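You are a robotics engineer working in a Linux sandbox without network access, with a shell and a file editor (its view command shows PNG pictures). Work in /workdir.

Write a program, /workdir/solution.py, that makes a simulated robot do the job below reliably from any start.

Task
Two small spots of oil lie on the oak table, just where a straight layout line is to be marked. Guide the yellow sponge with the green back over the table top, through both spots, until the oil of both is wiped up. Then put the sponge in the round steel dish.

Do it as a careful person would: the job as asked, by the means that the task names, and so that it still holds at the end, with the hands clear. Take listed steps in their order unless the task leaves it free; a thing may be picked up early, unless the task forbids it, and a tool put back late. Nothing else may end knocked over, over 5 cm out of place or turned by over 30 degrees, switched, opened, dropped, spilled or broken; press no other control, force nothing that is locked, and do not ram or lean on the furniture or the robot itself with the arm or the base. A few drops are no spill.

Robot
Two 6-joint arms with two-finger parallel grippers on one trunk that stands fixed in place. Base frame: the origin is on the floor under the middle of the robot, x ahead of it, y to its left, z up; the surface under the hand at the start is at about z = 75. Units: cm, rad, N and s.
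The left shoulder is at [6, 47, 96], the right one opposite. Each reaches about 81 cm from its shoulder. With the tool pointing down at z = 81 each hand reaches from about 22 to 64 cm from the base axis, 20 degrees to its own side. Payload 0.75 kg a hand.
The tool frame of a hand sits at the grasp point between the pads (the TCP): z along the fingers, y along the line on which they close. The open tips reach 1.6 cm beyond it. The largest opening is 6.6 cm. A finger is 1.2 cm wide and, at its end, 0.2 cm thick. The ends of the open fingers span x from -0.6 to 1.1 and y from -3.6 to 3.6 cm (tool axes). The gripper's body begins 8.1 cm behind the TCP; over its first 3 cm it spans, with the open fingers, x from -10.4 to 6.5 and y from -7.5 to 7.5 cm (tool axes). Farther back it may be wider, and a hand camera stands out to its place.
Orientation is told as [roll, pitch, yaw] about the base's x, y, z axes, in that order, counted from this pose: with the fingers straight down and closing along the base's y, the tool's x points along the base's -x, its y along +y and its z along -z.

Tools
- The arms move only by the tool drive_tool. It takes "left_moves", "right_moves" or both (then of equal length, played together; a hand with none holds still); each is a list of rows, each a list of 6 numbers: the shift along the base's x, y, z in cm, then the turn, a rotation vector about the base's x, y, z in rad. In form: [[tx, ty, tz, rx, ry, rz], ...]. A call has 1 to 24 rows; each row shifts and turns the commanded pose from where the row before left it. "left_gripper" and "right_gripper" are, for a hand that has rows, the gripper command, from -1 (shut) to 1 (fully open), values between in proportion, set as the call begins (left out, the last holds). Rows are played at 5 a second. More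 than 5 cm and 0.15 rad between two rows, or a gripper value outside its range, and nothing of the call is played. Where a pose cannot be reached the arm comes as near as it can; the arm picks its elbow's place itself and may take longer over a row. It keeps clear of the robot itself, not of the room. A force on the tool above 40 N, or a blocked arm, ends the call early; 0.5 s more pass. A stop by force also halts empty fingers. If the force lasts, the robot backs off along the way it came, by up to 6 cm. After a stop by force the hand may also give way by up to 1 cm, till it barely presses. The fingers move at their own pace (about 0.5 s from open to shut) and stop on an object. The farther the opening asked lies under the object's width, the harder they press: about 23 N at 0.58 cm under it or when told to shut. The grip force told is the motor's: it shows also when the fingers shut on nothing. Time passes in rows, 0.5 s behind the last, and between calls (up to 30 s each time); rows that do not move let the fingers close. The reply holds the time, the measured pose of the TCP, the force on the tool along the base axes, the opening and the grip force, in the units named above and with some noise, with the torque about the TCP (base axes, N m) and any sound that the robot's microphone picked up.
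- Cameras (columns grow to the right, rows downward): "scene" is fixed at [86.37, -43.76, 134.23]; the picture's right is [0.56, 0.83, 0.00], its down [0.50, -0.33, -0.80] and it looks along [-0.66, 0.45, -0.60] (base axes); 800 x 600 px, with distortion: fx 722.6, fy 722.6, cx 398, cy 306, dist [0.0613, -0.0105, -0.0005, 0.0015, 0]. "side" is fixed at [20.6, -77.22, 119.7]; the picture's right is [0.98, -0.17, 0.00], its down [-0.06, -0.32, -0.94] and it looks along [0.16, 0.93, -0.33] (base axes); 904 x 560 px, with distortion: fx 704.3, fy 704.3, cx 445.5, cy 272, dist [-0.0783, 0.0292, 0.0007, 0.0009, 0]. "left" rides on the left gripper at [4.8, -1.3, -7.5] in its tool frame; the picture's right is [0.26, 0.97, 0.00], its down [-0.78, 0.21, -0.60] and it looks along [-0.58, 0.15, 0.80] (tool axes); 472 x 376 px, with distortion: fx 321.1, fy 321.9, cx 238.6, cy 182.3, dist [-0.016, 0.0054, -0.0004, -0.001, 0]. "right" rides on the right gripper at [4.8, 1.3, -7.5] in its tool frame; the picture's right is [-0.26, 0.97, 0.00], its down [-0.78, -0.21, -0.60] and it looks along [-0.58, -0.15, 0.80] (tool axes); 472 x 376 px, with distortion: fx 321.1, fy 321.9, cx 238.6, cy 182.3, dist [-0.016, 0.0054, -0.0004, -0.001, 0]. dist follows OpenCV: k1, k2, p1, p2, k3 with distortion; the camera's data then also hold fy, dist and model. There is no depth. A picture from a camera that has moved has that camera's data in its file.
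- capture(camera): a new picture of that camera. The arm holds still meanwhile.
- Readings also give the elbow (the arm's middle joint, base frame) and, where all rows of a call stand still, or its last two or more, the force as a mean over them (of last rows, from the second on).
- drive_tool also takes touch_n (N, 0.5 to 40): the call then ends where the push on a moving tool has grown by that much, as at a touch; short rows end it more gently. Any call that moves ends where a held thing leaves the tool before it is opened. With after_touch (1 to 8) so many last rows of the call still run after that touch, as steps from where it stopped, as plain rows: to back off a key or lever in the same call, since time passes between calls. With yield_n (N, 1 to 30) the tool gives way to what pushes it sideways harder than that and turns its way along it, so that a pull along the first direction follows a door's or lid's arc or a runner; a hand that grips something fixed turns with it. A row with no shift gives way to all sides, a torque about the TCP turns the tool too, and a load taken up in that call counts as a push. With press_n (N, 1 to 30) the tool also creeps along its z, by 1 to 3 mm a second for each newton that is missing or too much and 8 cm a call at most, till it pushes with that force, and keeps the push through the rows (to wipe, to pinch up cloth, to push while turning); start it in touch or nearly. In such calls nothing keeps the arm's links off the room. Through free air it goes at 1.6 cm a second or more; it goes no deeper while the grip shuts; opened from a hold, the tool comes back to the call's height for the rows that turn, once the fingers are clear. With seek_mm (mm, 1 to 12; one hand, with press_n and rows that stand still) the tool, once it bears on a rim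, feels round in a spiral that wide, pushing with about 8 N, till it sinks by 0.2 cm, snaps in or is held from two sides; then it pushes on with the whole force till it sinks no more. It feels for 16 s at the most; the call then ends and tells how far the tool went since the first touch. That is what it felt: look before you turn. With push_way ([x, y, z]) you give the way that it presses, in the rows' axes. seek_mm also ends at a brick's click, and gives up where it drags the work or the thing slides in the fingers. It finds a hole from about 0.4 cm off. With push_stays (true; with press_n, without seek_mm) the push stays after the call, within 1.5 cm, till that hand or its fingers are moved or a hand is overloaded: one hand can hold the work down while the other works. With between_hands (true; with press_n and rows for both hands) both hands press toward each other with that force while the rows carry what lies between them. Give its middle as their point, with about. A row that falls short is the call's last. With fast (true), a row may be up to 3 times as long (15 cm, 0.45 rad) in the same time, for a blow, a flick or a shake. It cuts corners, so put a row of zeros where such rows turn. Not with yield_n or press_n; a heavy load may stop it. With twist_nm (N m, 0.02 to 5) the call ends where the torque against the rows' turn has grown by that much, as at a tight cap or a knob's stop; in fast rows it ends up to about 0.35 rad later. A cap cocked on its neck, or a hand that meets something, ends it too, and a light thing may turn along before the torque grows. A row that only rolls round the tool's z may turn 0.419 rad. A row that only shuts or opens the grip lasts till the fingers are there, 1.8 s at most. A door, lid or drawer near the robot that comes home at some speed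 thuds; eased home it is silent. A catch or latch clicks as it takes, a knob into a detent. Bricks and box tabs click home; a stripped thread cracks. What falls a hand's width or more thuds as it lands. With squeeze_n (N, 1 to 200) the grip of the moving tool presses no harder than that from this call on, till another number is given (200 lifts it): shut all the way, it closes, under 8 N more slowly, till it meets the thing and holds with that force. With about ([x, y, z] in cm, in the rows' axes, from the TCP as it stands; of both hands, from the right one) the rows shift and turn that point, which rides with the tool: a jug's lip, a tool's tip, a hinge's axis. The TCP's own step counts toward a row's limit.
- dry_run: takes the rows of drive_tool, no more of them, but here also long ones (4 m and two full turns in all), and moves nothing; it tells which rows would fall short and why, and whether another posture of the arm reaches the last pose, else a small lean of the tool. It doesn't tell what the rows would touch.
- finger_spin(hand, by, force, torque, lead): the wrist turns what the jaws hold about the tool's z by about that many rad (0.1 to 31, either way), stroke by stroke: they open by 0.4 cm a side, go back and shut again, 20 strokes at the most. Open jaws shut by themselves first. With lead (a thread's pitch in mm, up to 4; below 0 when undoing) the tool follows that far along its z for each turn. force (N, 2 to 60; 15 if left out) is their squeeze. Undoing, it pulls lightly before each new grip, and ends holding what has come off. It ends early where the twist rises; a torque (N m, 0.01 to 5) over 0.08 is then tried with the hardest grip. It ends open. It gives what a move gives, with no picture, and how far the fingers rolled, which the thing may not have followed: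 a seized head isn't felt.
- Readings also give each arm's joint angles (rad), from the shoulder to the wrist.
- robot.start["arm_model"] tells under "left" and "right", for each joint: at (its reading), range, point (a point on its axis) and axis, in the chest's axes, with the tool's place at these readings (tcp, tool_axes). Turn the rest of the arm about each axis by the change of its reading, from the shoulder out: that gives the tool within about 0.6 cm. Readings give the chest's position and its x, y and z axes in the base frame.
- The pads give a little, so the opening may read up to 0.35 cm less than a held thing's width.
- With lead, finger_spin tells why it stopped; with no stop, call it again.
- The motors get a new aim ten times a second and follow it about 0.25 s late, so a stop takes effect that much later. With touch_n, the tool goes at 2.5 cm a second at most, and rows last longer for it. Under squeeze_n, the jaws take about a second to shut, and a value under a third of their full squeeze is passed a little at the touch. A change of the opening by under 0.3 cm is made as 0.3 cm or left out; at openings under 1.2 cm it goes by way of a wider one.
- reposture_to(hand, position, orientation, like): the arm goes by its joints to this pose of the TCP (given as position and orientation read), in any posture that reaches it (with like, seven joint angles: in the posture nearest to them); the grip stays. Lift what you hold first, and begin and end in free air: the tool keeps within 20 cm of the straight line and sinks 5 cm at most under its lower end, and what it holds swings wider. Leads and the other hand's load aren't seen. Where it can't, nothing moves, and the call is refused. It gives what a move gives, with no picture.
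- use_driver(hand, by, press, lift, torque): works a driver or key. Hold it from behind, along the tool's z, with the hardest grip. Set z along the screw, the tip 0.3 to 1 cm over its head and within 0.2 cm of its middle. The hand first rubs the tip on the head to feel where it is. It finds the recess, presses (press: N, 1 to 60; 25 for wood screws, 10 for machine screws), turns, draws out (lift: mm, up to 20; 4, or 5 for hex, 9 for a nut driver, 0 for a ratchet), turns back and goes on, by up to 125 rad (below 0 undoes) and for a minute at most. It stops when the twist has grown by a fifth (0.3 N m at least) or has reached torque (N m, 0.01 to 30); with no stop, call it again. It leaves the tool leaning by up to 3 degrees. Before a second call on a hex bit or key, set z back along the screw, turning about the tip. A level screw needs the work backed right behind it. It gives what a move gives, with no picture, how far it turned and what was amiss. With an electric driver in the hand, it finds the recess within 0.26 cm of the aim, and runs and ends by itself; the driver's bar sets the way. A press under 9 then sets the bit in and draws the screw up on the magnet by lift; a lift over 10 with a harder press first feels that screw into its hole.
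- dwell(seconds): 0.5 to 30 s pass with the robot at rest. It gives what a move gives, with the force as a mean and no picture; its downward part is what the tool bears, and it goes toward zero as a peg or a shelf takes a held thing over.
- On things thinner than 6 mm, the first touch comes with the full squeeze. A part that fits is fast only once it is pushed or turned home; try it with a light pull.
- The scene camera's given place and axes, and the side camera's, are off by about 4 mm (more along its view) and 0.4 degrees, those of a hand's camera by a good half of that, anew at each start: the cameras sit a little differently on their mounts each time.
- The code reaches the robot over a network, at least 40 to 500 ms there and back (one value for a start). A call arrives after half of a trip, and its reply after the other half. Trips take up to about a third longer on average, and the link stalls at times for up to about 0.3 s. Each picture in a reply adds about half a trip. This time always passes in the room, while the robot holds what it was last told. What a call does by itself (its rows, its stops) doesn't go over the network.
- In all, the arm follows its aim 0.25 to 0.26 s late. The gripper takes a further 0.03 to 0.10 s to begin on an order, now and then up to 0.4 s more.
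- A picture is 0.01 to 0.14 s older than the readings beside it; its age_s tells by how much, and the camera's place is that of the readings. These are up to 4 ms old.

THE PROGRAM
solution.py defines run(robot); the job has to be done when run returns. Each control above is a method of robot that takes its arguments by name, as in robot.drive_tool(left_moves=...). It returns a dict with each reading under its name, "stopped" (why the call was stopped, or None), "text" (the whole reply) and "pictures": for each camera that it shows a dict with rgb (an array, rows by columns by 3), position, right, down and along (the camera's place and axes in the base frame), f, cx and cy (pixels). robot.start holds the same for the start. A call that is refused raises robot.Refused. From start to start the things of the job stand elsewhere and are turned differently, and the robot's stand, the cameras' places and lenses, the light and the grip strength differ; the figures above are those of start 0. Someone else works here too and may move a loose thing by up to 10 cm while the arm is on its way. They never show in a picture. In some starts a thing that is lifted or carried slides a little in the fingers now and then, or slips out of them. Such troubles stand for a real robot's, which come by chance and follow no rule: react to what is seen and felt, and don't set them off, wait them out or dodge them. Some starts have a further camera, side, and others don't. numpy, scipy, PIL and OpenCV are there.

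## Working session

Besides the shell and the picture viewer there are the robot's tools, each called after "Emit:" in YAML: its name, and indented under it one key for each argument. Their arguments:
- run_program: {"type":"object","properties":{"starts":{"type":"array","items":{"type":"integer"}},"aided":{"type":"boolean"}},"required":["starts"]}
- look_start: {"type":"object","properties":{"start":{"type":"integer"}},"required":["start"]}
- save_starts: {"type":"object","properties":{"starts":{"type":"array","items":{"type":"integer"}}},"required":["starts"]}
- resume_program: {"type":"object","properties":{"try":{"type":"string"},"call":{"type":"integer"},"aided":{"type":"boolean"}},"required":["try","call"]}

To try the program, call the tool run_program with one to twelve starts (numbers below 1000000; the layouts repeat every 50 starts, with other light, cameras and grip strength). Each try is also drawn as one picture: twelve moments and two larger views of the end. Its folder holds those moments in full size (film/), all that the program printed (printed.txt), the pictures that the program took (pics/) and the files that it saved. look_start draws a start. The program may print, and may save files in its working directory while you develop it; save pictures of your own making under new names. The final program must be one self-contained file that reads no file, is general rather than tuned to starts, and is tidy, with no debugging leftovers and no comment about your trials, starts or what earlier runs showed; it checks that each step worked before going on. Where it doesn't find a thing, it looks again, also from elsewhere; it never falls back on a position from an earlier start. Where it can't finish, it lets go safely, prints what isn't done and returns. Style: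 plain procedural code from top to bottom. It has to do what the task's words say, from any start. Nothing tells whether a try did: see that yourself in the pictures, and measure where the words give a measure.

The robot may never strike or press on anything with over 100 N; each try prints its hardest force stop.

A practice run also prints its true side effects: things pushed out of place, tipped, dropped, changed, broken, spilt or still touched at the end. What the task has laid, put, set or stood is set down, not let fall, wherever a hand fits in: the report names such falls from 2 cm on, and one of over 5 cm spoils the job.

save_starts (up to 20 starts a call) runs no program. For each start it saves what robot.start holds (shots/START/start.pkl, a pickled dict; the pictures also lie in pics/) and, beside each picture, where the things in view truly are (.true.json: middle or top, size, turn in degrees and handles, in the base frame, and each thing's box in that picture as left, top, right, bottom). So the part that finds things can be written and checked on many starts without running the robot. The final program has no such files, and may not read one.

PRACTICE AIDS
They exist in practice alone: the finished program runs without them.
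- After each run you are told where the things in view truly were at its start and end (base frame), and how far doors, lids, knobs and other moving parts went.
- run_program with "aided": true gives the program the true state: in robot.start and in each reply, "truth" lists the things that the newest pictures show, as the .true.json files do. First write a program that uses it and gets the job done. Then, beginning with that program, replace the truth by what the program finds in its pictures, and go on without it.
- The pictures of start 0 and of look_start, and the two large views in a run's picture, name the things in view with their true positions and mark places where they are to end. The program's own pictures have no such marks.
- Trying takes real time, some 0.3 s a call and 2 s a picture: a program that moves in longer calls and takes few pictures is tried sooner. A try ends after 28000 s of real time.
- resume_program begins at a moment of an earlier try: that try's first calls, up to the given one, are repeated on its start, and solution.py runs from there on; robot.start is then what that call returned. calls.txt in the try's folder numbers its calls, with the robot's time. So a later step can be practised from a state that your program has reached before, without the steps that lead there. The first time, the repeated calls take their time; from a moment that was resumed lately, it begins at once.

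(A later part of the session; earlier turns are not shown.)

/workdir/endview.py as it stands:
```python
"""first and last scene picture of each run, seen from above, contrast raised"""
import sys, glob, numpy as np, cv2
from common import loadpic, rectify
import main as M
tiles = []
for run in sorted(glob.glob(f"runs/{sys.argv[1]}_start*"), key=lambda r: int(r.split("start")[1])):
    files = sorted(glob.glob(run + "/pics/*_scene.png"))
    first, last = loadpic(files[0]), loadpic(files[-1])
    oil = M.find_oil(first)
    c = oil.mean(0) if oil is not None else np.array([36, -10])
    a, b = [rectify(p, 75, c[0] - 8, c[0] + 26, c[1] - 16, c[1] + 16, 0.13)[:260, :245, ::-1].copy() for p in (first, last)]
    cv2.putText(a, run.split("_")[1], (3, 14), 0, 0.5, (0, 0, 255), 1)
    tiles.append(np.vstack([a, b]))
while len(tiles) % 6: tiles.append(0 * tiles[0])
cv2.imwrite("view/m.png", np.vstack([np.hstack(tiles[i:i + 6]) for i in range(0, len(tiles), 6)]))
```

```bash
cd /workdir && cp main.py solution.py && python -c "import ast,sys; ast.parse(open('solution.py').read())" && grep -nE "truth|open\(|imwrite|pickle|\.save" solution.py; ls runs | sed 's/.*start//' | sort -n | uniq | tr '\n' ' '; echo; ls shots | sort -n | tr '\n' ' ' | cut -c1-600
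```

```text
0 1 2 3 4 5 6 7 8 9 10 11 12 13 14 15 16 17 18 19 20 21 22 23 24 25 26 27 28 29 30 31 32 33 34 35 36 37 39 40 41 42 43 44 45 46 47 48 49 1001 1053 1107 1162 1209 1214 1268 1321 1375 1429 1482 1535 1588 2004 2009 2010 2012 2021 2025 2030 2034 2038 2195 3019 3026 3030 3034 3044 3049 3062 3069 3072 6003 31401 51092 52143 53196 54247 55298 56341 57394 58404 59457 60511 99905 123437 271802 402056 500038 650107 777039 845004 910000 
0 1 2 3 4 5 6 7 8 9 10 11 12 13 14 15 16 17 18 19 20 21 22 23 24 25 26 27 28 29 30 31 32 33 34 35 36 37 38 39 2000 2001 2002 2003 2004 2005 2006 2007 2008 2009 2010 2011 2012 2013 2014 2015 2016 2017 2018 2019 2020 2021 2022 2023 2024 2025 2026 2027 2028 2029 2030 2031 2032 2033 2034 2035 2036 2037 2038 2039 2040 2041 2042 2043 2044 2045 2046 2047 2048 2049 2090 2092 2095 2096 2099 2142 2145 2149 2195 2245 3000 3001 3002 3003 3004 3005 3006 3007 3008 3009 3010 3011 3012 3013 3014 3015 3016 3017 3018 3019 3020 3021 3022 3023 3024 3025 3026 3027 3028 3029 3030 3031 3032 3033 3034 3035 3036 3037 
```

Emit:
run_program:
  starts: [70003,71258,72614,73967,74222,75576,76831,77138,78490,79745]

```text
start 70003: the program ran to its end; ended at 155 s after 111 calls; force stops 0; side effects: none; picture: runs/050_start70003/film.png
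truly, at the start (base frame, cm): sponge middle [46.0, 11.7, 76.6]; parts dish top [52.0, -10.0, 76.4], turned -90.0 degrees; hex key middle [49.5, 24.0, 75.2], turned -86.0 degrees; steel parts dish middle [52.0, -10.0, 77.1], turned -90.0 degrees; green practice cube middle [49.3, 34.7, 76.8], turned -88.0 degrees
truly, at the end (base frame, cm): sponge middle [52.3, -10.3, 78.0]; parts dish top [52.0, -10.3, 76.4], turned -94.0 degrees; turntable power switch middle [30.2, -65.0, 82.3], turned to 0.0 degrees (shut 0.0, open 60.0); red practice cube middle [49.3, 42.3, 76.8], turned -92.0 degrees; blue practice cube middle [49.3, 38.5, 76.8], turned -90.0 degrees; green practice cube middle [49.3, 34.7, 76.8], turned -88.0 degrees; turntable mode switch middle [30.2, -70.5, 82.3], turned to 0.0 degrees (shut 0.0, open 60.0); yellow practice cube middle [53.1, 42.3, 76.8], turned -91.0 degrees; cube tray middle [51.2, 38.5, 75.8], turned -90.0 degrees; black practice cube middle [53.1, 38.5, 76.8], turned -89.0 degrees; thumb screw middle [52.5, 49.8, 76.4], turned -90.0 degrees; turntable speed switch middle [30.2, -76.0, 82.3], turned to 0.0 degrees (shut 0.0, open 60.0); hex key middle [49.5, 24.0, 75.2], turned -86.0 degrees; turntable disc middle [44.5, -76.0, 82.2], turned to 0.0 degrees (shut 0.0, open 360.0); turntable reset button middle [30.2, -81.5, 81.7], slid to -0.0 (shut 0.0, open 0.3); yellow stop box middle [68.5, 40.4, 82.3], turned -90.0 degrees
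truly, parts that move: yellow box stop release knob turns from 0 (shut) to 40 (open) degrees: -0 at the start, -0 to -0 on the way, -0 at the end; turntable power switch turns from 0 (shut) to 60 (open) degrees: 0 at the start, 0 to 0 on the way, 0 at the end; turntable mode switch turns from 0 (shut) to 60 (open) degrees: 0 at the start, 0 to 0 on the way, 0 at the end; turntable speed switch turns from 0 (shut) to 60 (open) degrees: 0 at the start, 0 to 0 on the way, 0 at the end; turntable disc turns from 0 (shut) to 360 (open) degrees: 0 at the start, 0 to 0 on the way, 0 at the end; turntable reset button slides from 0 (shut) to 3 (open) mm: -0 at the start, -0 to -0 on the way, -0 at the end
Done.

start 71258: the program ran to its end; ended at 188 s after 113 calls; force stops 0; side effects: none; picture: runs/050_start71258/film.png
truly, at the start (base frame, cm): sponge middle [32.9, 17.3, 76.6]; parts dish top [45.2, -6.2, 76.4], turned -177.0 degrees; hex key middle [44.5, 29.0, 75.2], turned -86.0 degrees; steel parts dish middle [45.2, -6.2, 77.1], turned -177.0 degrees; green practice cube middle [44.3, 39.7, 76.8], turned -88.0 degrees; blue practice cube middle [44.3, 43.5, 76.8], turned -90.0 degrees; black practice cube middle [48.1, 43.5, 76.8], turned -89.0 degrees; cube tray middle [46.2, 43.5, 75.8], turned -90.0 degrees; red practice cube middle [44.3, 47.3, 76.8], turned -92.0 degrees
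truly, at the end (base frame, cm): sponge middle [45.4, -5.8, 78.0]; parts dish top [45.2, -6.2, 76.4], turned -177.0 degrees; turntable power switch middle [25.2, -60.0, 82.3], turned to 0.0 degrees (shut 0.0, open 60.0); blue practice cube middle [44.3, 43.5, 76.8], turned -90.0 degrees; green practice cube middle [44.3, 39.7, 76.8], turned -88.0 degrees; red practice cube middle [44.3, 47.3, 76.8], turned -92.0 degrees; black practice cube middle [48.1, 43.5, 76.8], turned -89.0 degrees; cube tray middle [46.2, 43.5, 75.8], turned -90.0 degrees; yellow practice cube middle [48.1, 47.3, 76.8], turned -91.0 degrees; thumb screw middle [47.5, 54.8, 76.4], turned -90.0 degrees; hex key middle [44.5, 29.0, 75.2], turned -86.0 degrees; thumb screw middle [47.5, 58.4, 76.4], turned -90.0 degrees; turntable disc middle [39.5, -71.0, 82.2], turned to 0.0 degrees (shut 0.0, open 360.0); yellow box stop release knob middle [63.5, 44.7, 87.4], turned to -0.0 degrees (shut 0.0, open 40.0); thumb screw middle [47.5, 62.0, 76.4], turned -90.0 degrees; yellow box stop button middle [63.5, 44.7, 86.2], slid to -0.0 (shut 0.0, open 0.5)
truly, parts that move: yellow box stop release knob turns from 0 (shut) to 40 (open) degrees: -0 at the start, -0 to -0 on the way, -0 at the end; yellow box stop button slides from 0 (shut) to 5 (open) mm: -0 at the start, -0 to -0 on the way, -0 at the end; turntable power switch turns from 0 (shut) to 60 (open) degrees: 0 at the start, 0 to 0 on the way, 0 at the end; turntable disc turns from 0 (shut) to 360 (open) degrees: 0 at the start, 0 to 0 on the way, 0 at the end
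Done.

start 72614: the program ran to its end; ended at 212 s after 134 calls; force stops 0; side effects: none; picture: runs/050_start72614/film.png
truly, at the start (base frame, cm): sponge middle [32.7, 12.4, 76.6]; parts dish top [51.2, -3.1, 76.4], turned 85.0 degrees; steel parts dish middle [51.2, -3.1, 77.1], turned 85.0 degrees; hex key middle [49.5, 29.0, 75.2], turned -86.0 degrees; green practice cube middle [49.3, 39.7, 76.8], turned -88.0 degrees; blue practice cube middle [49.3, 43.5, 76.8], turned -90.0 degrees; cube tray middle [51.2, 43.5, 75.8], turned -90.0 degrees; black practice cube middle [53.1, 43.5, 76.8], turned -89.0 degrees; red practice cube middle [49.3, 47.3, 76.8], turned -92.0 degrees
truly, at the end (base frame, cm): sponge middle [52.0, -3.0, 78.0]; parts dish top [51.2, -3.1, 76.4], turned 85.0 degrees; turntable power switch middle [30.2, -60.0, 82.3], turned to 0.0 degrees (shut 0.0, open 60.0); turntable mode switch middle [30.2, -65.5, 82.3], turned to 0.0 degrees (shut 0.0, open 60.0); blue practice cube middle [49.3, 43.5, 76.8], turned -90.0 degrees; red practice cube middle [49.3, 47.3, 76.8], turned -92.0 degrees; green practice cube middle [49.3, 39.7, 76.8], turned -88.0 degrees; cube tray middle [51.2, 43.5, 75.8], turned -90.0 degrees; black practice cube middle [53.1, 43.5, 76.8], turned -89.0 degrees; yellow practice cube middle [53.1, 47.3, 76.8], turned -91.0 degrees; turntable speed switch middle [30.2, -71.0, 82.3], turned to 0.0 degrees (shut 0.0, open 60.0); thumb screw middle [52.5, 54.8, 76.4], turned -90.0 degrees; hex key middle [49.5, 29.0, 75.2], turned -86.0 degrees; turntable disc middle [44.5, -71.0, 82.2], turned to 0.0 degrees (shut 0.0, open 360.0); turntable reset button middle [30.2, -76.5, 81.7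], slid to -0.0 (shut 0.0, open 0.3); turntable start button middle [30.2, -82.0, 81.7], slid to -0.0 (shut 0.0, open 0.3)
truly, parts that move: yellow box stop release knob turns from 0 (shut) to 40 (open) degrees: -0 at the start, -0 to -0 on the way, -0 at the end; turntable power switch turns from 0 (shut) to 60 (open) degrees: 0 at the start, 0 to 0 on the way, 0 at the end; turntable mode switch turns from 0 (shut) to 60 (open) degrees: 0 at the start, 0 to 0 on the way, 0 at the end; turntable speed switch turns from 0 (shut) to 60 (open) degrees: 0 at the start, 0 to 0 on the way, 0 at the end; turntable disc turns from 0 (shut) to 360 (open) degrees: 0 at the start, 0 to 0 on the way, 0 at the end; turntable reset button slides from 0 (shut) to 3 (open) mm: -0 at the start, -0 to -0 on the way, -0 at the end; turntable start button slides from 0 (shut) to 3 (open) mm: -0 at the start, -0 to -0 on the way, -0 at the end; laptop power key slides from 0 (shut) to 1 (open) mm: -0 at the start, -0 to -0 on the way, -0 at the end
Done.

start 73967: the program ran to its end; ended at 165 s after 102 calls; force stops 0; side effects: none; picture: runs/050_start73967/film.png
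truly, at the start (base frame, cm): sponge middle [42.1, 6.5, 76.6]; parts dish top [51.0, -17.5, 76.4], turned 171.0 degrees; steel parts dish middle [51.0, -17.5, 77.1], turned 171.0 degrees; hex key middle [49.5, 24.0, 75.2], turned -86.0 degrees
truly, at the end (base frame, cm): sponge middle [51.5, -17.1, 78.0]; parts dish top [51.0, -17.5, 76.4], turned 171.0 degrees; turntable power switch middle [30.2, -65.0, 82.3], turned to 0.0 degrees (shut 0.0, open 60.0); red practice cube middle [49.3, 42.3, 76.8], turned -92.0 degrees; turntable mode switch middle [30.2, -70.5, 82.3], turned to 0.0 degrees (shut 0.0, open 60.0); blue practice cube middle [49.3, 38.5, 76.8], turned -90.0 degrees; green practice cube middle [49.3, 34.7, 76.8], turned -88.0 degrees; yellow practice cube middle [53.1, 42.3, 76.8], turned -91.0 degrees; cube tray middle [51.2, 38.5, 75.8], turned -90.0 degrees; black practice cube middle [53.1, 38.5, 76.8], turned -89.0 degrees; thumb screw middle [52.5, 49.8, 76.4], turned -90.0 degrees; thumb screw middle [52.5, 53.4, 76.4], turned -90.0 degrees; turntable speed switch middle [30.2, -76.0, 82.3], turned to 0.0 degrees (shut 0.0, open 60.0); thumb screw middle [52.5, 57.0, 76.4], turned -90.0 degrees; hex key middle [49.5, 24.0, 75.2], turned -86.0 degrees; turntable disc middle [44.5, -76.0, 82.2], turned to 0.0 degrees (shut 0.0, open 360.0)
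truly, parts that move: yellow box stop release knob turns from 0 (shut) to 40 (open) degrees: -0 at the start, -0 to -0 on the way, -0 at the end; turntable power switch turns from 0 (shut) to 60 (open) degrees: 0 at the start, 0 to 0 on the way, 0 at the end; turntable mode switch turns from 0 (shut) to 60 (open) degrees: 0 at the start, 0 to 0 on the way, 0 at the end; turntable speed switch turns from 0 (shut) to 60 (open) degrees: 0 at the start, 0 to 0 on the way, 0 at the end; turntable disc turns from 0 (shut) to 360 (open) degrees: 0 at the start, 0 to 0 on the way, 0 at the end; yellow box stop button slides from 0 (shut) to 5 (open) mm: -0 at the start, -0 to -0 on the way, -0 at the end
Done.

start 74222: the program ran to its end; ended at 193 s after 132 calls; force stops 0; side effects: none; picture: runs/050_start74222/film.png
truly, at the start (base frame, cm): sponge middle [36.0, 15.8, 76.6]; parts dish top [52.0, -5.0, 76.4], turned -90.0 degrees; hex key middle [49.5, 29.0, 75.2], turned -86.0 degrees; steel parts dish middle [52.0, -5.0, 77.1], turned -90.0 degrees; green practice cube middle [49.3, 39.7, 76.8], turned -88.0 degrees; blue practice cube middle [49.3, 43.5, 76.8], turned -90.0 degrees
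truly, at the end (base frame, cm): sponge middle [52.2, -4.8, 78.0]; parts dish top [52.0, -5.0, 76.4], turned -90.0 degrees; turntable power switch middle [30.2, -60.0, 82.3], turned to 0.0 degrees (shut 0.0, open 60.0); turntable mode switch middle [30.2, -65.5, 82.3], turned to 0.0 degrees (shut 0.0, open 60.0); blue practice cube middle [49.3, 43.5, 76.8], turned -90.0 degrees; red practice cube middle [49.3, 47.3, 76.8], turned -92.0 degrees; green practice cube middle [49.3, 39.7, 76.8], turned -88.0 degrees; turntable speed switch middle [30.2, -71.0, 82.3], turned to 0.0 degrees (shut 0.0, open 60.0); cube tray middle [51.2, 43.5, 75.8], turned -90.0 degrees; black practice cube middle [53.1, 43.5, 76.8], turned -89.0 degrees; turntable disc middle [44.5, -71.0, 82.2], turned to 0.0 degrees (shut 0.0, open 360.0); hex key middle [49.5, 29.0, 75.2], turned -86.0 degrees; turntable start button middle [30.2, -82.0, 81.7], slid to -0.0 (shut 0.0, open 0.3)
truly, parts that move: yellow box stop release knob turns from 0 (shut) to 40 (open) degrees: -0 at the start, -0 to -0 on the way, -0 at the end; turntable power switch turns from 0 (shut) to 60 (open) degrees: 0 at the start, 0 to 0 on the way, 0 at the end; turntable mode switch turns from 0 (shut) to 60 (open) degrees: 0 at the start, 0 to 0 on the way, 0 at the end; turntable speed switch turns from 0 (shut) to 60 (open) degrees: 0 at the start, 0 to 0 on the way, 0 at the end; turntable disc turns from 0 (shut) to 360 (open) degrees: 0 at the start, 0 to 0 on the way, 0 at the end; turntable start button slides from 0 (shut) to 3 (open) mm: -0 at the start, -0 to -0 on the way, -0 at the end
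Done.

start 75576: the program ran to its end; ended at 206 s after 139 calls; force stops 0; side effects: none; picture: runs/050_start75576/film.png
truly, at the start (base frame, cm): sponge middle [41.5, 17.1, 76.6]; parts dish top [52.0, -5.0, 76.4], turned -90.0 degrees; steel parts dish middle [52.0, -5.0, 77.1], turned -90.0 degrees; hex key middle [49.5, 29.0, 75.2], turned -86.0 degrees; green practice cube middle [49.3, 39.7, 76.8], turned -88.0 degrees; blue practice cube middle [49.3, 43.5, 76.8], turned -90.0 degrees
truly, at the end (base frame, cm): sponge middle [52.5, -5.3, 78.0]; parts dish top [51.8, -5.3, 76.4], turned -90.0 degrees; turntable power switch middle [30.2, -60.0, 82.3], turned to 0.0 degrees (shut 0.0, open 60.0); turntable mode switch middle [30.2, -65.5, 82.3], turned to 0.0 degrees (shut 0.0, open 60.0); blue practice cube middle [49.3, 43.5, 76.8], turned -90.0 degrees; red practice cube middle [49.3, 47.3, 76.8], turned -92.0 degrees; green practice cube middle [49.3, 39.7, 76.8], turned -88.0 degrees; cube tray middle [51.2, 43.5, 75.8], turned -90.0 degrees; black practice cube middle [53.1, 43.5, 76.8], turned -89.0 degrees; yellow practice cube middle [53.1, 47.3, 76.8], turned -91.0 degrees; turntable speed switch middle [30.2, -71.0, 82.3], turned to 0.0 degrees (shut 0.0, open 60.0); hex key middle [49.5, 29.0, 75.2], turned -86.0 degrees; turntable disc middle [44.5, -71.0, 82.2], turned to 0.0 degrees (shut 0.0, open 360.0); turntable reset button middle [30.2, -76.5, 81.7], slid to -0.0 (shut 0.0, open 0.3); turntable start button middle [30.2, -82.0, 81.7], slid to -0.0 (shut 0.0, open 0.3)
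truly, parts that move: yellow box stop release knob turns from 0 (shut) to 40 (open) degrees: -0 at the start, -0 to -0 on the way, -0 at the end; turntable power switch turns from 0 (shut) to 60 (open) degrees: 0 at the start, 0 to 0 on the way, 0 at the end; turntable mode switch turns from 0 (shut) to 60 (open) degrees: 0 at the start, 0 to 0 on the way, 0 at the end; turntable speed switch turns from 0 (shut) to 60 (open) degrees: 0 at the start, 0 to 0 on the way, 0 at the end; turntable disc turns from 0 (shut) to 360 (open) degrees: 0 at the start, 0 to 0 on the way, 0 at the end; turntable reset button slides from 0 (shut) to 3 (open) mm: -0 at the start, -0 to -0 on the way, -0 at the end; turntable start button slides from 0 (shut) to 3 (open) mm: -0 at the start, -0 to -0 on the way, -0 at the end; yellow box stop button slides from 0 (shut) to 5 (open) mm: -0 at the start, -0 to -0 on the way, -0 at the end
Done.

start 76831: the program ran to its end; ended at 198 s after 123 calls; force stops 0; side effects: none; picture: runs/050_start76831/film.png
truly, at the start (base frame, cm): sponge middle [36.3, 12.0, 76.6]; parts dish top [55.7, -16.9, 76.4], turned 90.0 degrees; hex key middle [54.5, 24.0, 75.2], turned -86.0 degrees; steel parts dish middle [55.7, -16.9, 77.1], turned 90.0 degrees; green practice cube middle [54.3, 34.7, 76.8], turned -88.0 degrees; blue practice cube middle [54.3, 38.5, 76.8], turned -90.0 degrees
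truly, at the end (base frame, cm): sponge middle [56.4, -17.1, 78.0]; parts dish top [55.7, -17.1, 76.4], turned 87.0 degrees; turntable power switch middle [35.2, -65.0, 82.3], turned to 0.0 degrees (shut 0.0, open 60.0); turntable mode switch middle [35.2, -70.5, 82.3], turned to 0.0 degrees (shut 0.0, open 60.0); red practice cube middle [54.3, 42.3, 76.8], turned -92.0 degrees; blue practice cube middle [54.3, 38.5, 76.8], turned -90.0 degrees; green practice cube middle [54.3, 34.7, 76.8], turned -88.0 degrees; yellow practice cube middle [58.1, 42.3, 76.8], turned -91.0 degrees; cube tray middle [56.2, 38.5, 75.8], turned -90.0 degrees; turntable speed switch middle [35.2, -76.0, 82.3], turned to 0.0 degrees (shut 0.0, open 60.0); black practice cube middle [58.1, 38.5, 76.8], turned -89.0 degrees; thumb screw middle [57.5, 49.8, 76.4], turned -90.0 degrees; thumb screw middle [57.5, 53.4, 76.4], turned -90.0 degrees; thumb screw middle [57.5, 57.0, 76.4], turned -90.0 degrees; hex key middle [54.5, 24.0, 75.2], turned -86.0 degrees; turntable disc middle [49.5, -76.0, 82.2], turned to 0.0 degrees (shut 0.0, open 360.0)
truly, parts that move: turntable power switch turns from 0 (shut) to 60 (open) degrees: 0 at the start, 0 to 0 on the way, 0 at the end; turntable mode switch turns from 0 (shut) to 60 (open) degrees: 0 at the start, 0 to 0 on the way, 0 at the end; turntable speed switch turns from 0 (shut) to 60 (open) degrees: 0 at the start, 0 to 0 on the way, 0 at the end; turntable disc turns from 0 (shut) to 360 (open) degrees: 0 at the start, 0 to 0 on the way, 0 at the end; turntable reset button slides from 0 (shut) to 3 (open) mm: -0 at the start, -0 to -0 on the way, -0 at the end; mouse wheel turns from 0 (shut) to 360 (open) degrees: -0 at the start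, -0 to -0 on the way, -0 at the end
Done.

start 77138: the program ran to its end; ended at 170 s after 112 calls; force stops 0; side effects: none; picture: runs/050_start77138/film.png
truly, at the start (base frame, cm): sponge middle [33.4, 17.5, 76.6]; parts dish top [44.6, -11.8, 76.4], turned -92.0 degrees; hex key middle [44.5, 24.0, 75.2], turned -86.0 degrees; green practice cube middle [44.3, 34.7, 76.8], turned -88.0 degrees; steel parts dish middle [44.6, -11.8, 77.1], turned -92.0 degrees; blue practice cube middle [44.3, 38.5, 76.8], turned -90.0 degrees; black practice cube middle [48.1, 38.5, 76.8], turned -89.0 degrees; cube tray middle [46.2, 38.5, 75.8], turned -90.0 degrees; red practice cube middle [44.3, 42.3, 76.8], turned -92.0 degrees; yellow practice cube middle [48.1, 42.3, 76.8], turned -91.0 degrees; yellow box stop release knob middle [63.5, 39.7, 87.4], turned to -0.0 degrees (shut 0.0, open 40.0); yellow box stop button middle [63.5, 39.7, 86.2], slid to -0.0 (shut 0.0, open 0.5); yellow stop box middle [63.5, 40.4, 82.3], turned -90.0 degrees
truly, at the end (base frame, cm): sponge middle [45.2, -11.4, 78.0]; parts dish top [44.6, -11.8, 76.4], turned -92.0 degrees; red practice cube middle [44.3, 42.3, 76.8], turned -92.0 degrees; blue practice cube middle [44.3, 38.5, 76.8], turned -90.0 degrees; green practice cube middle [44.3, 34.7, 76.8], turned -88.0 degrees; yellow practice cube middle [48.1, 42.3, 76.8], turned -91.0 degrees; black practice cube middle [48.1, 38.5, 76.8], turned -89.0 degrees; cube tray middle [46.2, 38.5, 75.8], turned -90.0 degrees; thumb screw middle [47.5, 49.8, 76.4], turned -90.0 degrees; thumb screw middle [47.5, 53.4, 76.4], turned -90.0 degrees; thumb screw middle [47.5, 57.0, 76.4], turned -90.0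 degrees; hex key middle [44.5, 24.0, 75.2], turned -86.0 degrees; yellow box stop release knob middle [63.5, 39.7, 87.4], turned to -0.0 degrees (shut 0.0, open 40.0); yellow box stop button middle [63.5, 39.7, 86.2], slid to -0.0 (shut 0.0, open 0.5); yellow stop box middle [63.5, 40.4, 82.3], turned -90.0 degrees; turntable disc middle [39.5, -76.0, 82.2], turned to 0.0 degrees (shut 0.0, open 360.0)
truly, parts that move: yellow box stop release knob turns from 0 (shut) to 40 (open) degrees: -0 at the start, -0 to -0 on the way, -0 at the end; yellow box stop button slides from 0 (shut) to 5 (open) mm: -0 at the start, -0 to -0 on the way, -0 at the end; turntable disc turns from 0 (shut) to 360 (open) degrees: 0 at the start, 0 to 0 on the way, 0 at the end
Done.

start 78490: the program ran to its end; ended at 145 s after 83 calls; force stops 0; side effects: none; picture: runs/050_start78490/film.png
truly, at the start (base frame, cm): sponge middle [29.8, 0.9, 76.6]; parts dish top [47.0, -15.0, 76.4], turned -90.0 degrees; hex key middle [44.5, 19.0, 75.2], turned -86.0 degrees; steel parts dish middle [47.0, -15.0, 77.1], turned -90.0 degrees; green practice cube middle [44.3, 29.7, 76.8], turned -88.0 degrees; blue practice cube middle [44.3, 33.5, 76.8], turned -90.0 degrees; black practice cube middle [48.1, 33.5, 76.8], turned -89.0 degrees; cube tray middle [46.2, 33.5, 75.8], turned -90.0 degrees; red practice cube middle [44.3, 37.3, 76.8], turned -92.0 degrees; laptop power key middle [76.7, -53.4, 76.9], slid to -0.0 (shut 0.0, open 0.1); memory stick middle [79.1, -46.6, 76.0], turned -155.0 degrees; yellow practice cube middle [48.1, 37.3, 76.8], turned -91.0 degrees; turntable power switch middle [25.2, -70.0, 82.3], turned to 0.0 degrees (shut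 0.0, open 60.0); laptop lid middle [77.2, -67.3, 87.5], turned to 113.1 degrees (shut 0.0, open 113.0)
truly, at the end (base frame, cm): sponge middle [46.9, -14.2, 78.0]; parts dish top [46.9, -15.0, 76.4], turned -89.0 degrees; red practice cube middle [44.3, 37.3, 76.8], turned -92.0 degrees; blue practice cube middle [44.3, 33.5, 76.8], turned -90.0 degrees; thumb screw middle [47.5, 44.8, 76.4], turned -90.0 degrees; thumb screw middle [47.5, 48.4, 76.4], turned -90.0 degrees; yellow practice cube middle [48.1, 37.3, 76.8], turned -91.0 degrees; green practice cube middle [44.3, 29.7, 76.8], turned -88.0 degrees; thumb screw middle [47.5, 52.0, 76.4], turned -90.0 degrees; black practice cube middle [48.1, 33.5, 76.8], turned -89.0 degrees; cube tray middle [46.2, 33.5, 75.8], turned -90.0 degrees; turntable power switch middle [25.2, -70.0, 82.3], turned to 0.0 degrees (shut 0.0, open 60.0); yellow box stop release knob middle [63.5, 34.7, 87.4], turned to -0.0 degrees (shut 0.0, open 40.0); turntable mode switch middle [25.2, -75.5, 82.3], turned to 0.0 degrees (shut 0.0, open 60.0); hex key middle [44.5, 19.0, 75.2], turned -86.0 degrees; yellow stop box middle [63.5, 35.4, 82.3], turned -90.0 degrees
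truly, parts that move: laptop power key slides from 0 (shut) to 1 (open) mm: -0 at the start, -0 to -0 on the way, -0 at the end; turntable power switch turns from 0 (shut) to 60 (open) degrees: 0 at the start, 0 to 0 on the way, 0 at the end; laptop lid turns from 0 (shut) to 113 (open) degrees: 113.1 at the start, 113.1 to 113.1 on the way, 113.1 at the end; yellow box stop release knob turns from 0 (shut) to 40 (open) degrees: -0 at the start, -0 to -0 on the way, -0 at the end; turntable mode switch turns from 0 (shut) to 60 (open) degrees: 0 at the start, 0 to 0 on the way, 0 at the end; yellow box stop button slides from 0 (shut) to 5 (open) mm: -0 at the start, -0 to -0 on the way, -0 at the end
Done.

start 79745: the program ran to its end; ended at 136 s after 82 calls; force stops 0; side effects: none; picture: runs/050_start79745/film.png
truly, at the start (base frame, cm): sponge middle [34.9, 6.4, 76.6]; parts dish top [47.0, -10.0, 76.4], turned -90.0 degrees; hex key middle [44.5, 24.0, 75.2], turned -86.0 degrees; steel parts dish middle [47.0, -10.0, 77.1], turned -90.0 degrees; green practice cube middle [44.3, 34.7, 76.8], turned -88.0 degrees; blue practice cube middle [44.3, 38.5, 76.8], turned -90.0 degrees; black practice cube middle [48.1, 38.5, 76.8], turned -89.0 degrees; cube tray middle [46.2, 38.5, 75.8], turned -90.0 degrees; red practice cube middle [44.3, 42.3, 76.8], turned -92.0 degrees; yellow practice cube middle [48.1, 42.3, 76.8], turned -91.0 degrees; yellow box stop release knob middle [63.5, 39.7, 87.4], turned to -0.0 degrees (shut 0.0, open 40.0)
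truly, at the end (base frame, cm): sponge middle [47.5, -9.6, 78.0]; parts dish top [47.0, -10.0, 76.4], turned -90.0 degrees; red practice cube middle [44.3, 42.3, 76.8], turned -92.0 degrees; blue practice cube middle [44.3, 38.5, 76.8], turned -90.0 degrees; green practice cube middle [44.3, 34.7, 76.8], turned -88.0 degrees; yellow practice cube middle [48.1, 42.3, 76.8], turned -91.0 degrees; black practice cube middle [48.1, 38.5, 76.8], turned -89.0 degrees; cube tray middle [46.2, 38.5, 75.8], turned -90.0 degrees; thumb screw middle [47.5, 49.8, 76.4], turned -90.0 degrees; thumb screw middle [47.5, 53.4, 76.4], turned -90.0 degrees; thumb screw middle [47.5, 57.0, 76.4], turned -90.0 degrees; hex key middle [44.5, 24.0, 75.2], turned -86.0 degrees; yellow box stop release knob middle [63.5, 39.7, 87.4], turned to -0.0 degrees (shut 0.0, open 40.0); turntable disc middle [39.5, -76.0, 82.2], turned to 0.0 degrees (shut 0.0, open 360.0); yellow stop box middle [63.5, 40.4, 82.3], turned -90.0 degrees
truly, parts that move: yellow box stop release knob turns from 0 (shut) to 40 (open) degrees: -0 at the start, -0 to -0 on the way, -0 at the end; turntable disc turns from 0 (shut) to 360 (open) degrees: 0 at the start, 0 to 0 on the way, 0 at the end
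Done.
```

```bash
cd /workdir && python endview.py 050 && ls runs/050_start70003 runs/050_start70003/film && for r in runs/050_*; do echo $r; cat $r/printed.txt; done; head -30 runs/050_start72614/calls.txt
```

```text
runs/050_start70003:
calls.txt
film
film.png
pics
printed.txt
solution.py

runs/050_start70003/film:
00_0s.png
01_6s.png
02_11s.png
03_30s.png
04_46s.png
05_53s.png
06_66s.png
07_86s.png
08_99s.png
09_123s.png
10_146s.png
11_155s.png
runs/050_start70003
Done.
runs/050_start71258
Done.
runs/050_start72614
Done.
runs/050_start73967
Done.
runs/050_start74222
Done.
runs/050_start75576
Done.
runs/050_start76831
Done.
runs/050_start77138
Done.
runs/050_start78490
Done.
runs/050_start79745
Done.
1 2.7 s drive_tool
2 2.9 s capture
3 5.5 s drive_tool
4 5.8 s capture
5 6.1 s capture
6 6.5 s capture
7 6.9 s capture
8 7.2 s capture
9 11.6 s drive_tool
10 11.8 s capture
11 14.3 s drive_tool
12 14.5 s capture
13 14.9 s capture
14 15.2 s capture
15 17.3 s drive_tool
16 17.5 s capture
17 20.2 s drive_tool
18 20.4 s capture
19 22.4 s drive_tool
20 22.6 s capture
21 25.7 s drive_tool
22 25.9 s capture
23 27.7 s drive_tool
24 27.9 s capture
25 29.8 s drive_tool
26 31.3 s drive_tool
27 31.6 s capture
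28 33.6 s drive_tool
29 36.1 s drive_tool
30 38.2 s drive_tool
```

View /workdir/view/m.png

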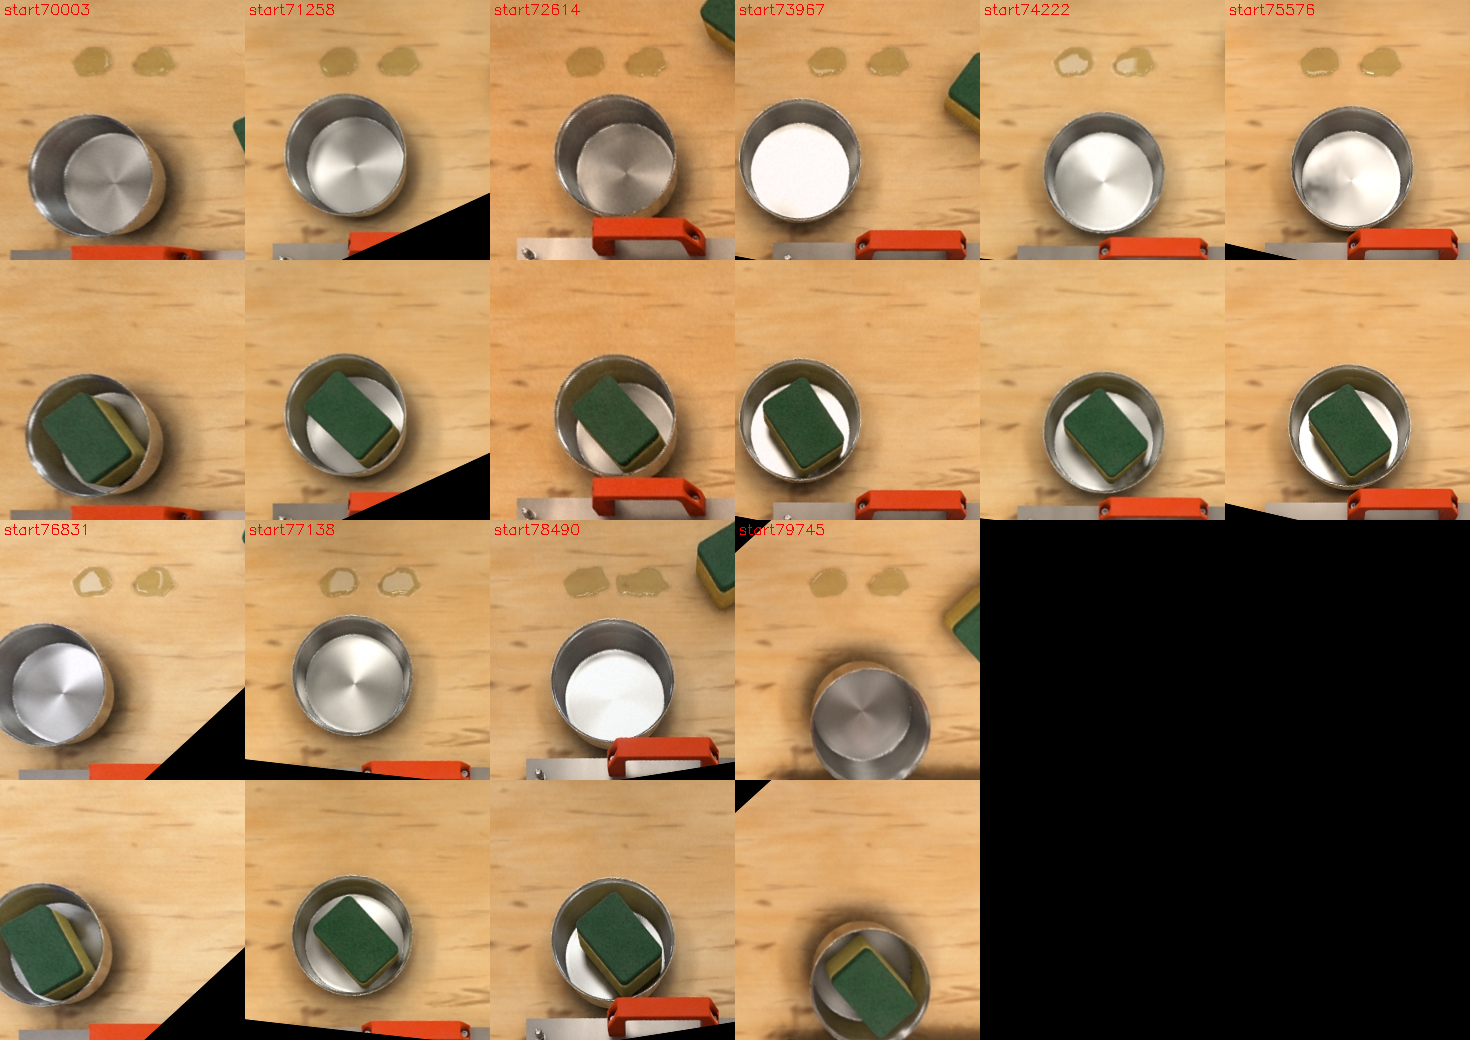

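```bash
cd /workdir && cat mont.py | head -40; for r in runs/050_*; do echo -n "$r: "; ls $r/pics | grep png | sed 's/^[0-9]*_//; s/.png//' | cut -c1-2 | sed 's/sc/S/; s/le/l/; s/ri/r/; s/si/D/' | tr -d '\n'; echo; done; ls runs/050_start72614/pics | head; cat runs/050_start72614/pics/$(ls runs/050_start72614/pics | grep json | head -1)
```

```text
import sys,cv2,numpy as np,os
def mont(files,out,cols,w):
    ims=[]
    for f in files:
        im=cv2.imread(f) if os.path.exists(f) else np.zeros((300,400,3),np.uint8)
        h=int(w*0.75)
        s=min(w/im.shape[1],h/im.shape[0])
        im=cv2.resize(im,None,fx=s,fy=s,interpolation=cv2.INTER_AREA)
        c=np.zeros((h,w,3),np.uint8); c[:im.shape[0],:im.shape[1]]=im[:h,:w]
        cv2.putText(c,f[-34:],(3,14),0,0.45,(0,0,255),1)
        ims.append(c)
    while len(ims)%cols: ims.append(np.zeros_like(ims[0]))
    cv2.imwrite(out,np.vstack([np.hstack(ims[i:i+cols]) for i in range(0,len(ims),cols)]))
if __name__=='__main__':
    mont(sys.argv[4:],sys.argv[1],int(sys.argv[2]),int(sys.argv[3]))
runs/050_start70003: lrSDlrSSSSllSllllllllllSSSrrSrrrrrrrSrSrSSrSrrrSSr
runs/050_start71258: lrSDlrSSSSllSllllllllllSSSrrSrrrrrrrSrSrSSrSrrrSSr
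runs/050_start72614: lrSDlrSSSSllSllllllllllllllSSSrrSrrrrrrrSrSrSSrSrrrSSr
runs/050_start73967: lrSDlrSSSSrrSrrrrrrSSSrrSrrrrrrSrSrSrSSrSrrrSSr
runs/050_start74222: lrSDlrSSSSllSllllllllllllllSSSrrSrrrrrrrSrSrSSrSrrrSSr
runs/050_start75576: lrSDlrSSSSllSllllllllllllSSSrrSrrrrrrrSrSrSSrSrrrrrrrSSr
runs/050_start76831: lrSDlrSSSSllSllllllllllSSSrrSrrrrrrrSrSrSrSSrSrrrSDSr
runs/050_start77138: lrSDlrSSSSllSllllllllllSSSrrSrrrrrrrSrSrSSrSrrrSSr
runs/050_start78490: lrSDlrSSSSrrSrrrrrrrSrSrSrSSrSrrrSSr
runs/050_start79745: lrSDlrSSSSrrSrrrrrrrSrSrSSrSrrrSDlrSr
000_left.json
000_left.png
000_right.json
000_right.png
000_scene.json
000_scene.png
000_side.json
000_side.png
002_left.json
002_left.png
{"position": [27.19, 14.06, 110.32], "right": [-0.2543, 0.9671, 0.011], "down": [0.7804, 0.1985, 0.593], "along": [0.5712, 0.1594, -0.8052], "f": 321.1, "cx": 238.6, "cy": 182.3, "fy": 321.9, "dist": [-0.016, 0.0054, -0.0004, -0.001, 0], "model": "radial", "age_s": 0.133}
```

View /workdir/runs/050_start72614/film.png

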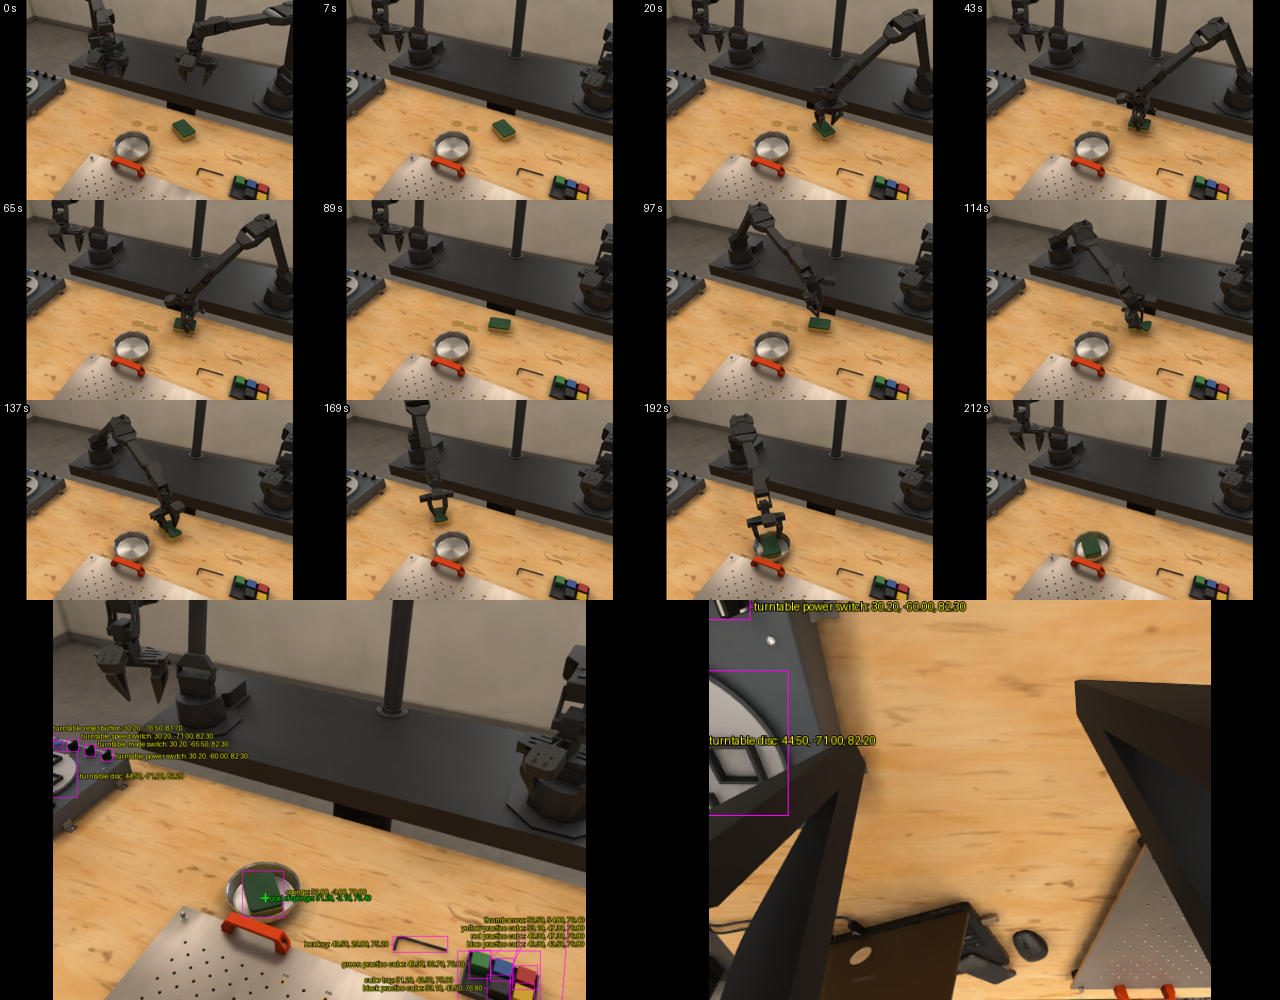

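```bash
cd /workdir && python mont.py view/rel.png 8 190 $(ls runs/050_start72614/pics/*_left.png | tail -8) $(ls runs/050_start74222/pics/*_left.png | tail -8) $(ls runs/050_start75576/pics/*_left.png | tail -8) $(ls runs/050_start75576/pics/*_right.png | tail -8) $(ls runs/050_start73967/pics/*_right.png | sed -n 5,12p) $(ls runs/050_start79745/pics/*_right.png | tail -5) $(ls runs/050_start79745/pics/*_scene.png | tail -3)
```

```text
(no output)
```

View /workdir/view/rel.png

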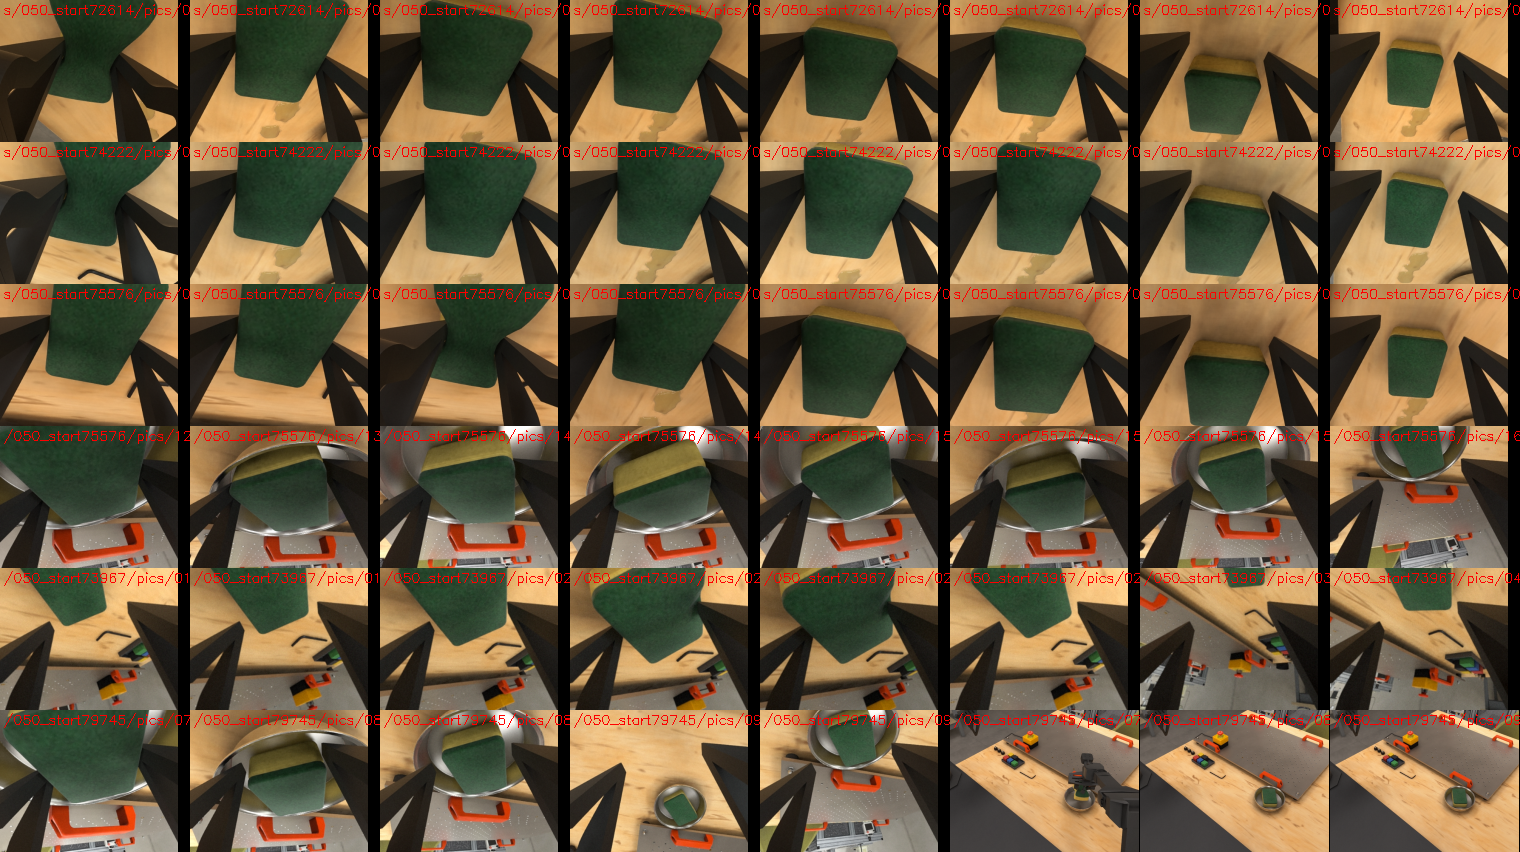

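```bash
cd /workdir && cmp solution.py runs/050_start70003/solution.py && cmp solution.py main.py && echo same && grep -n "^import\|^from" solution.py
```

```text
same
2:import cv2
3:import numpy as np
4:from scipy.ndimage import map_coordinates
5:from scipy.optimize import least_squares
6:from scipy.spatial.transform import Rotation
```

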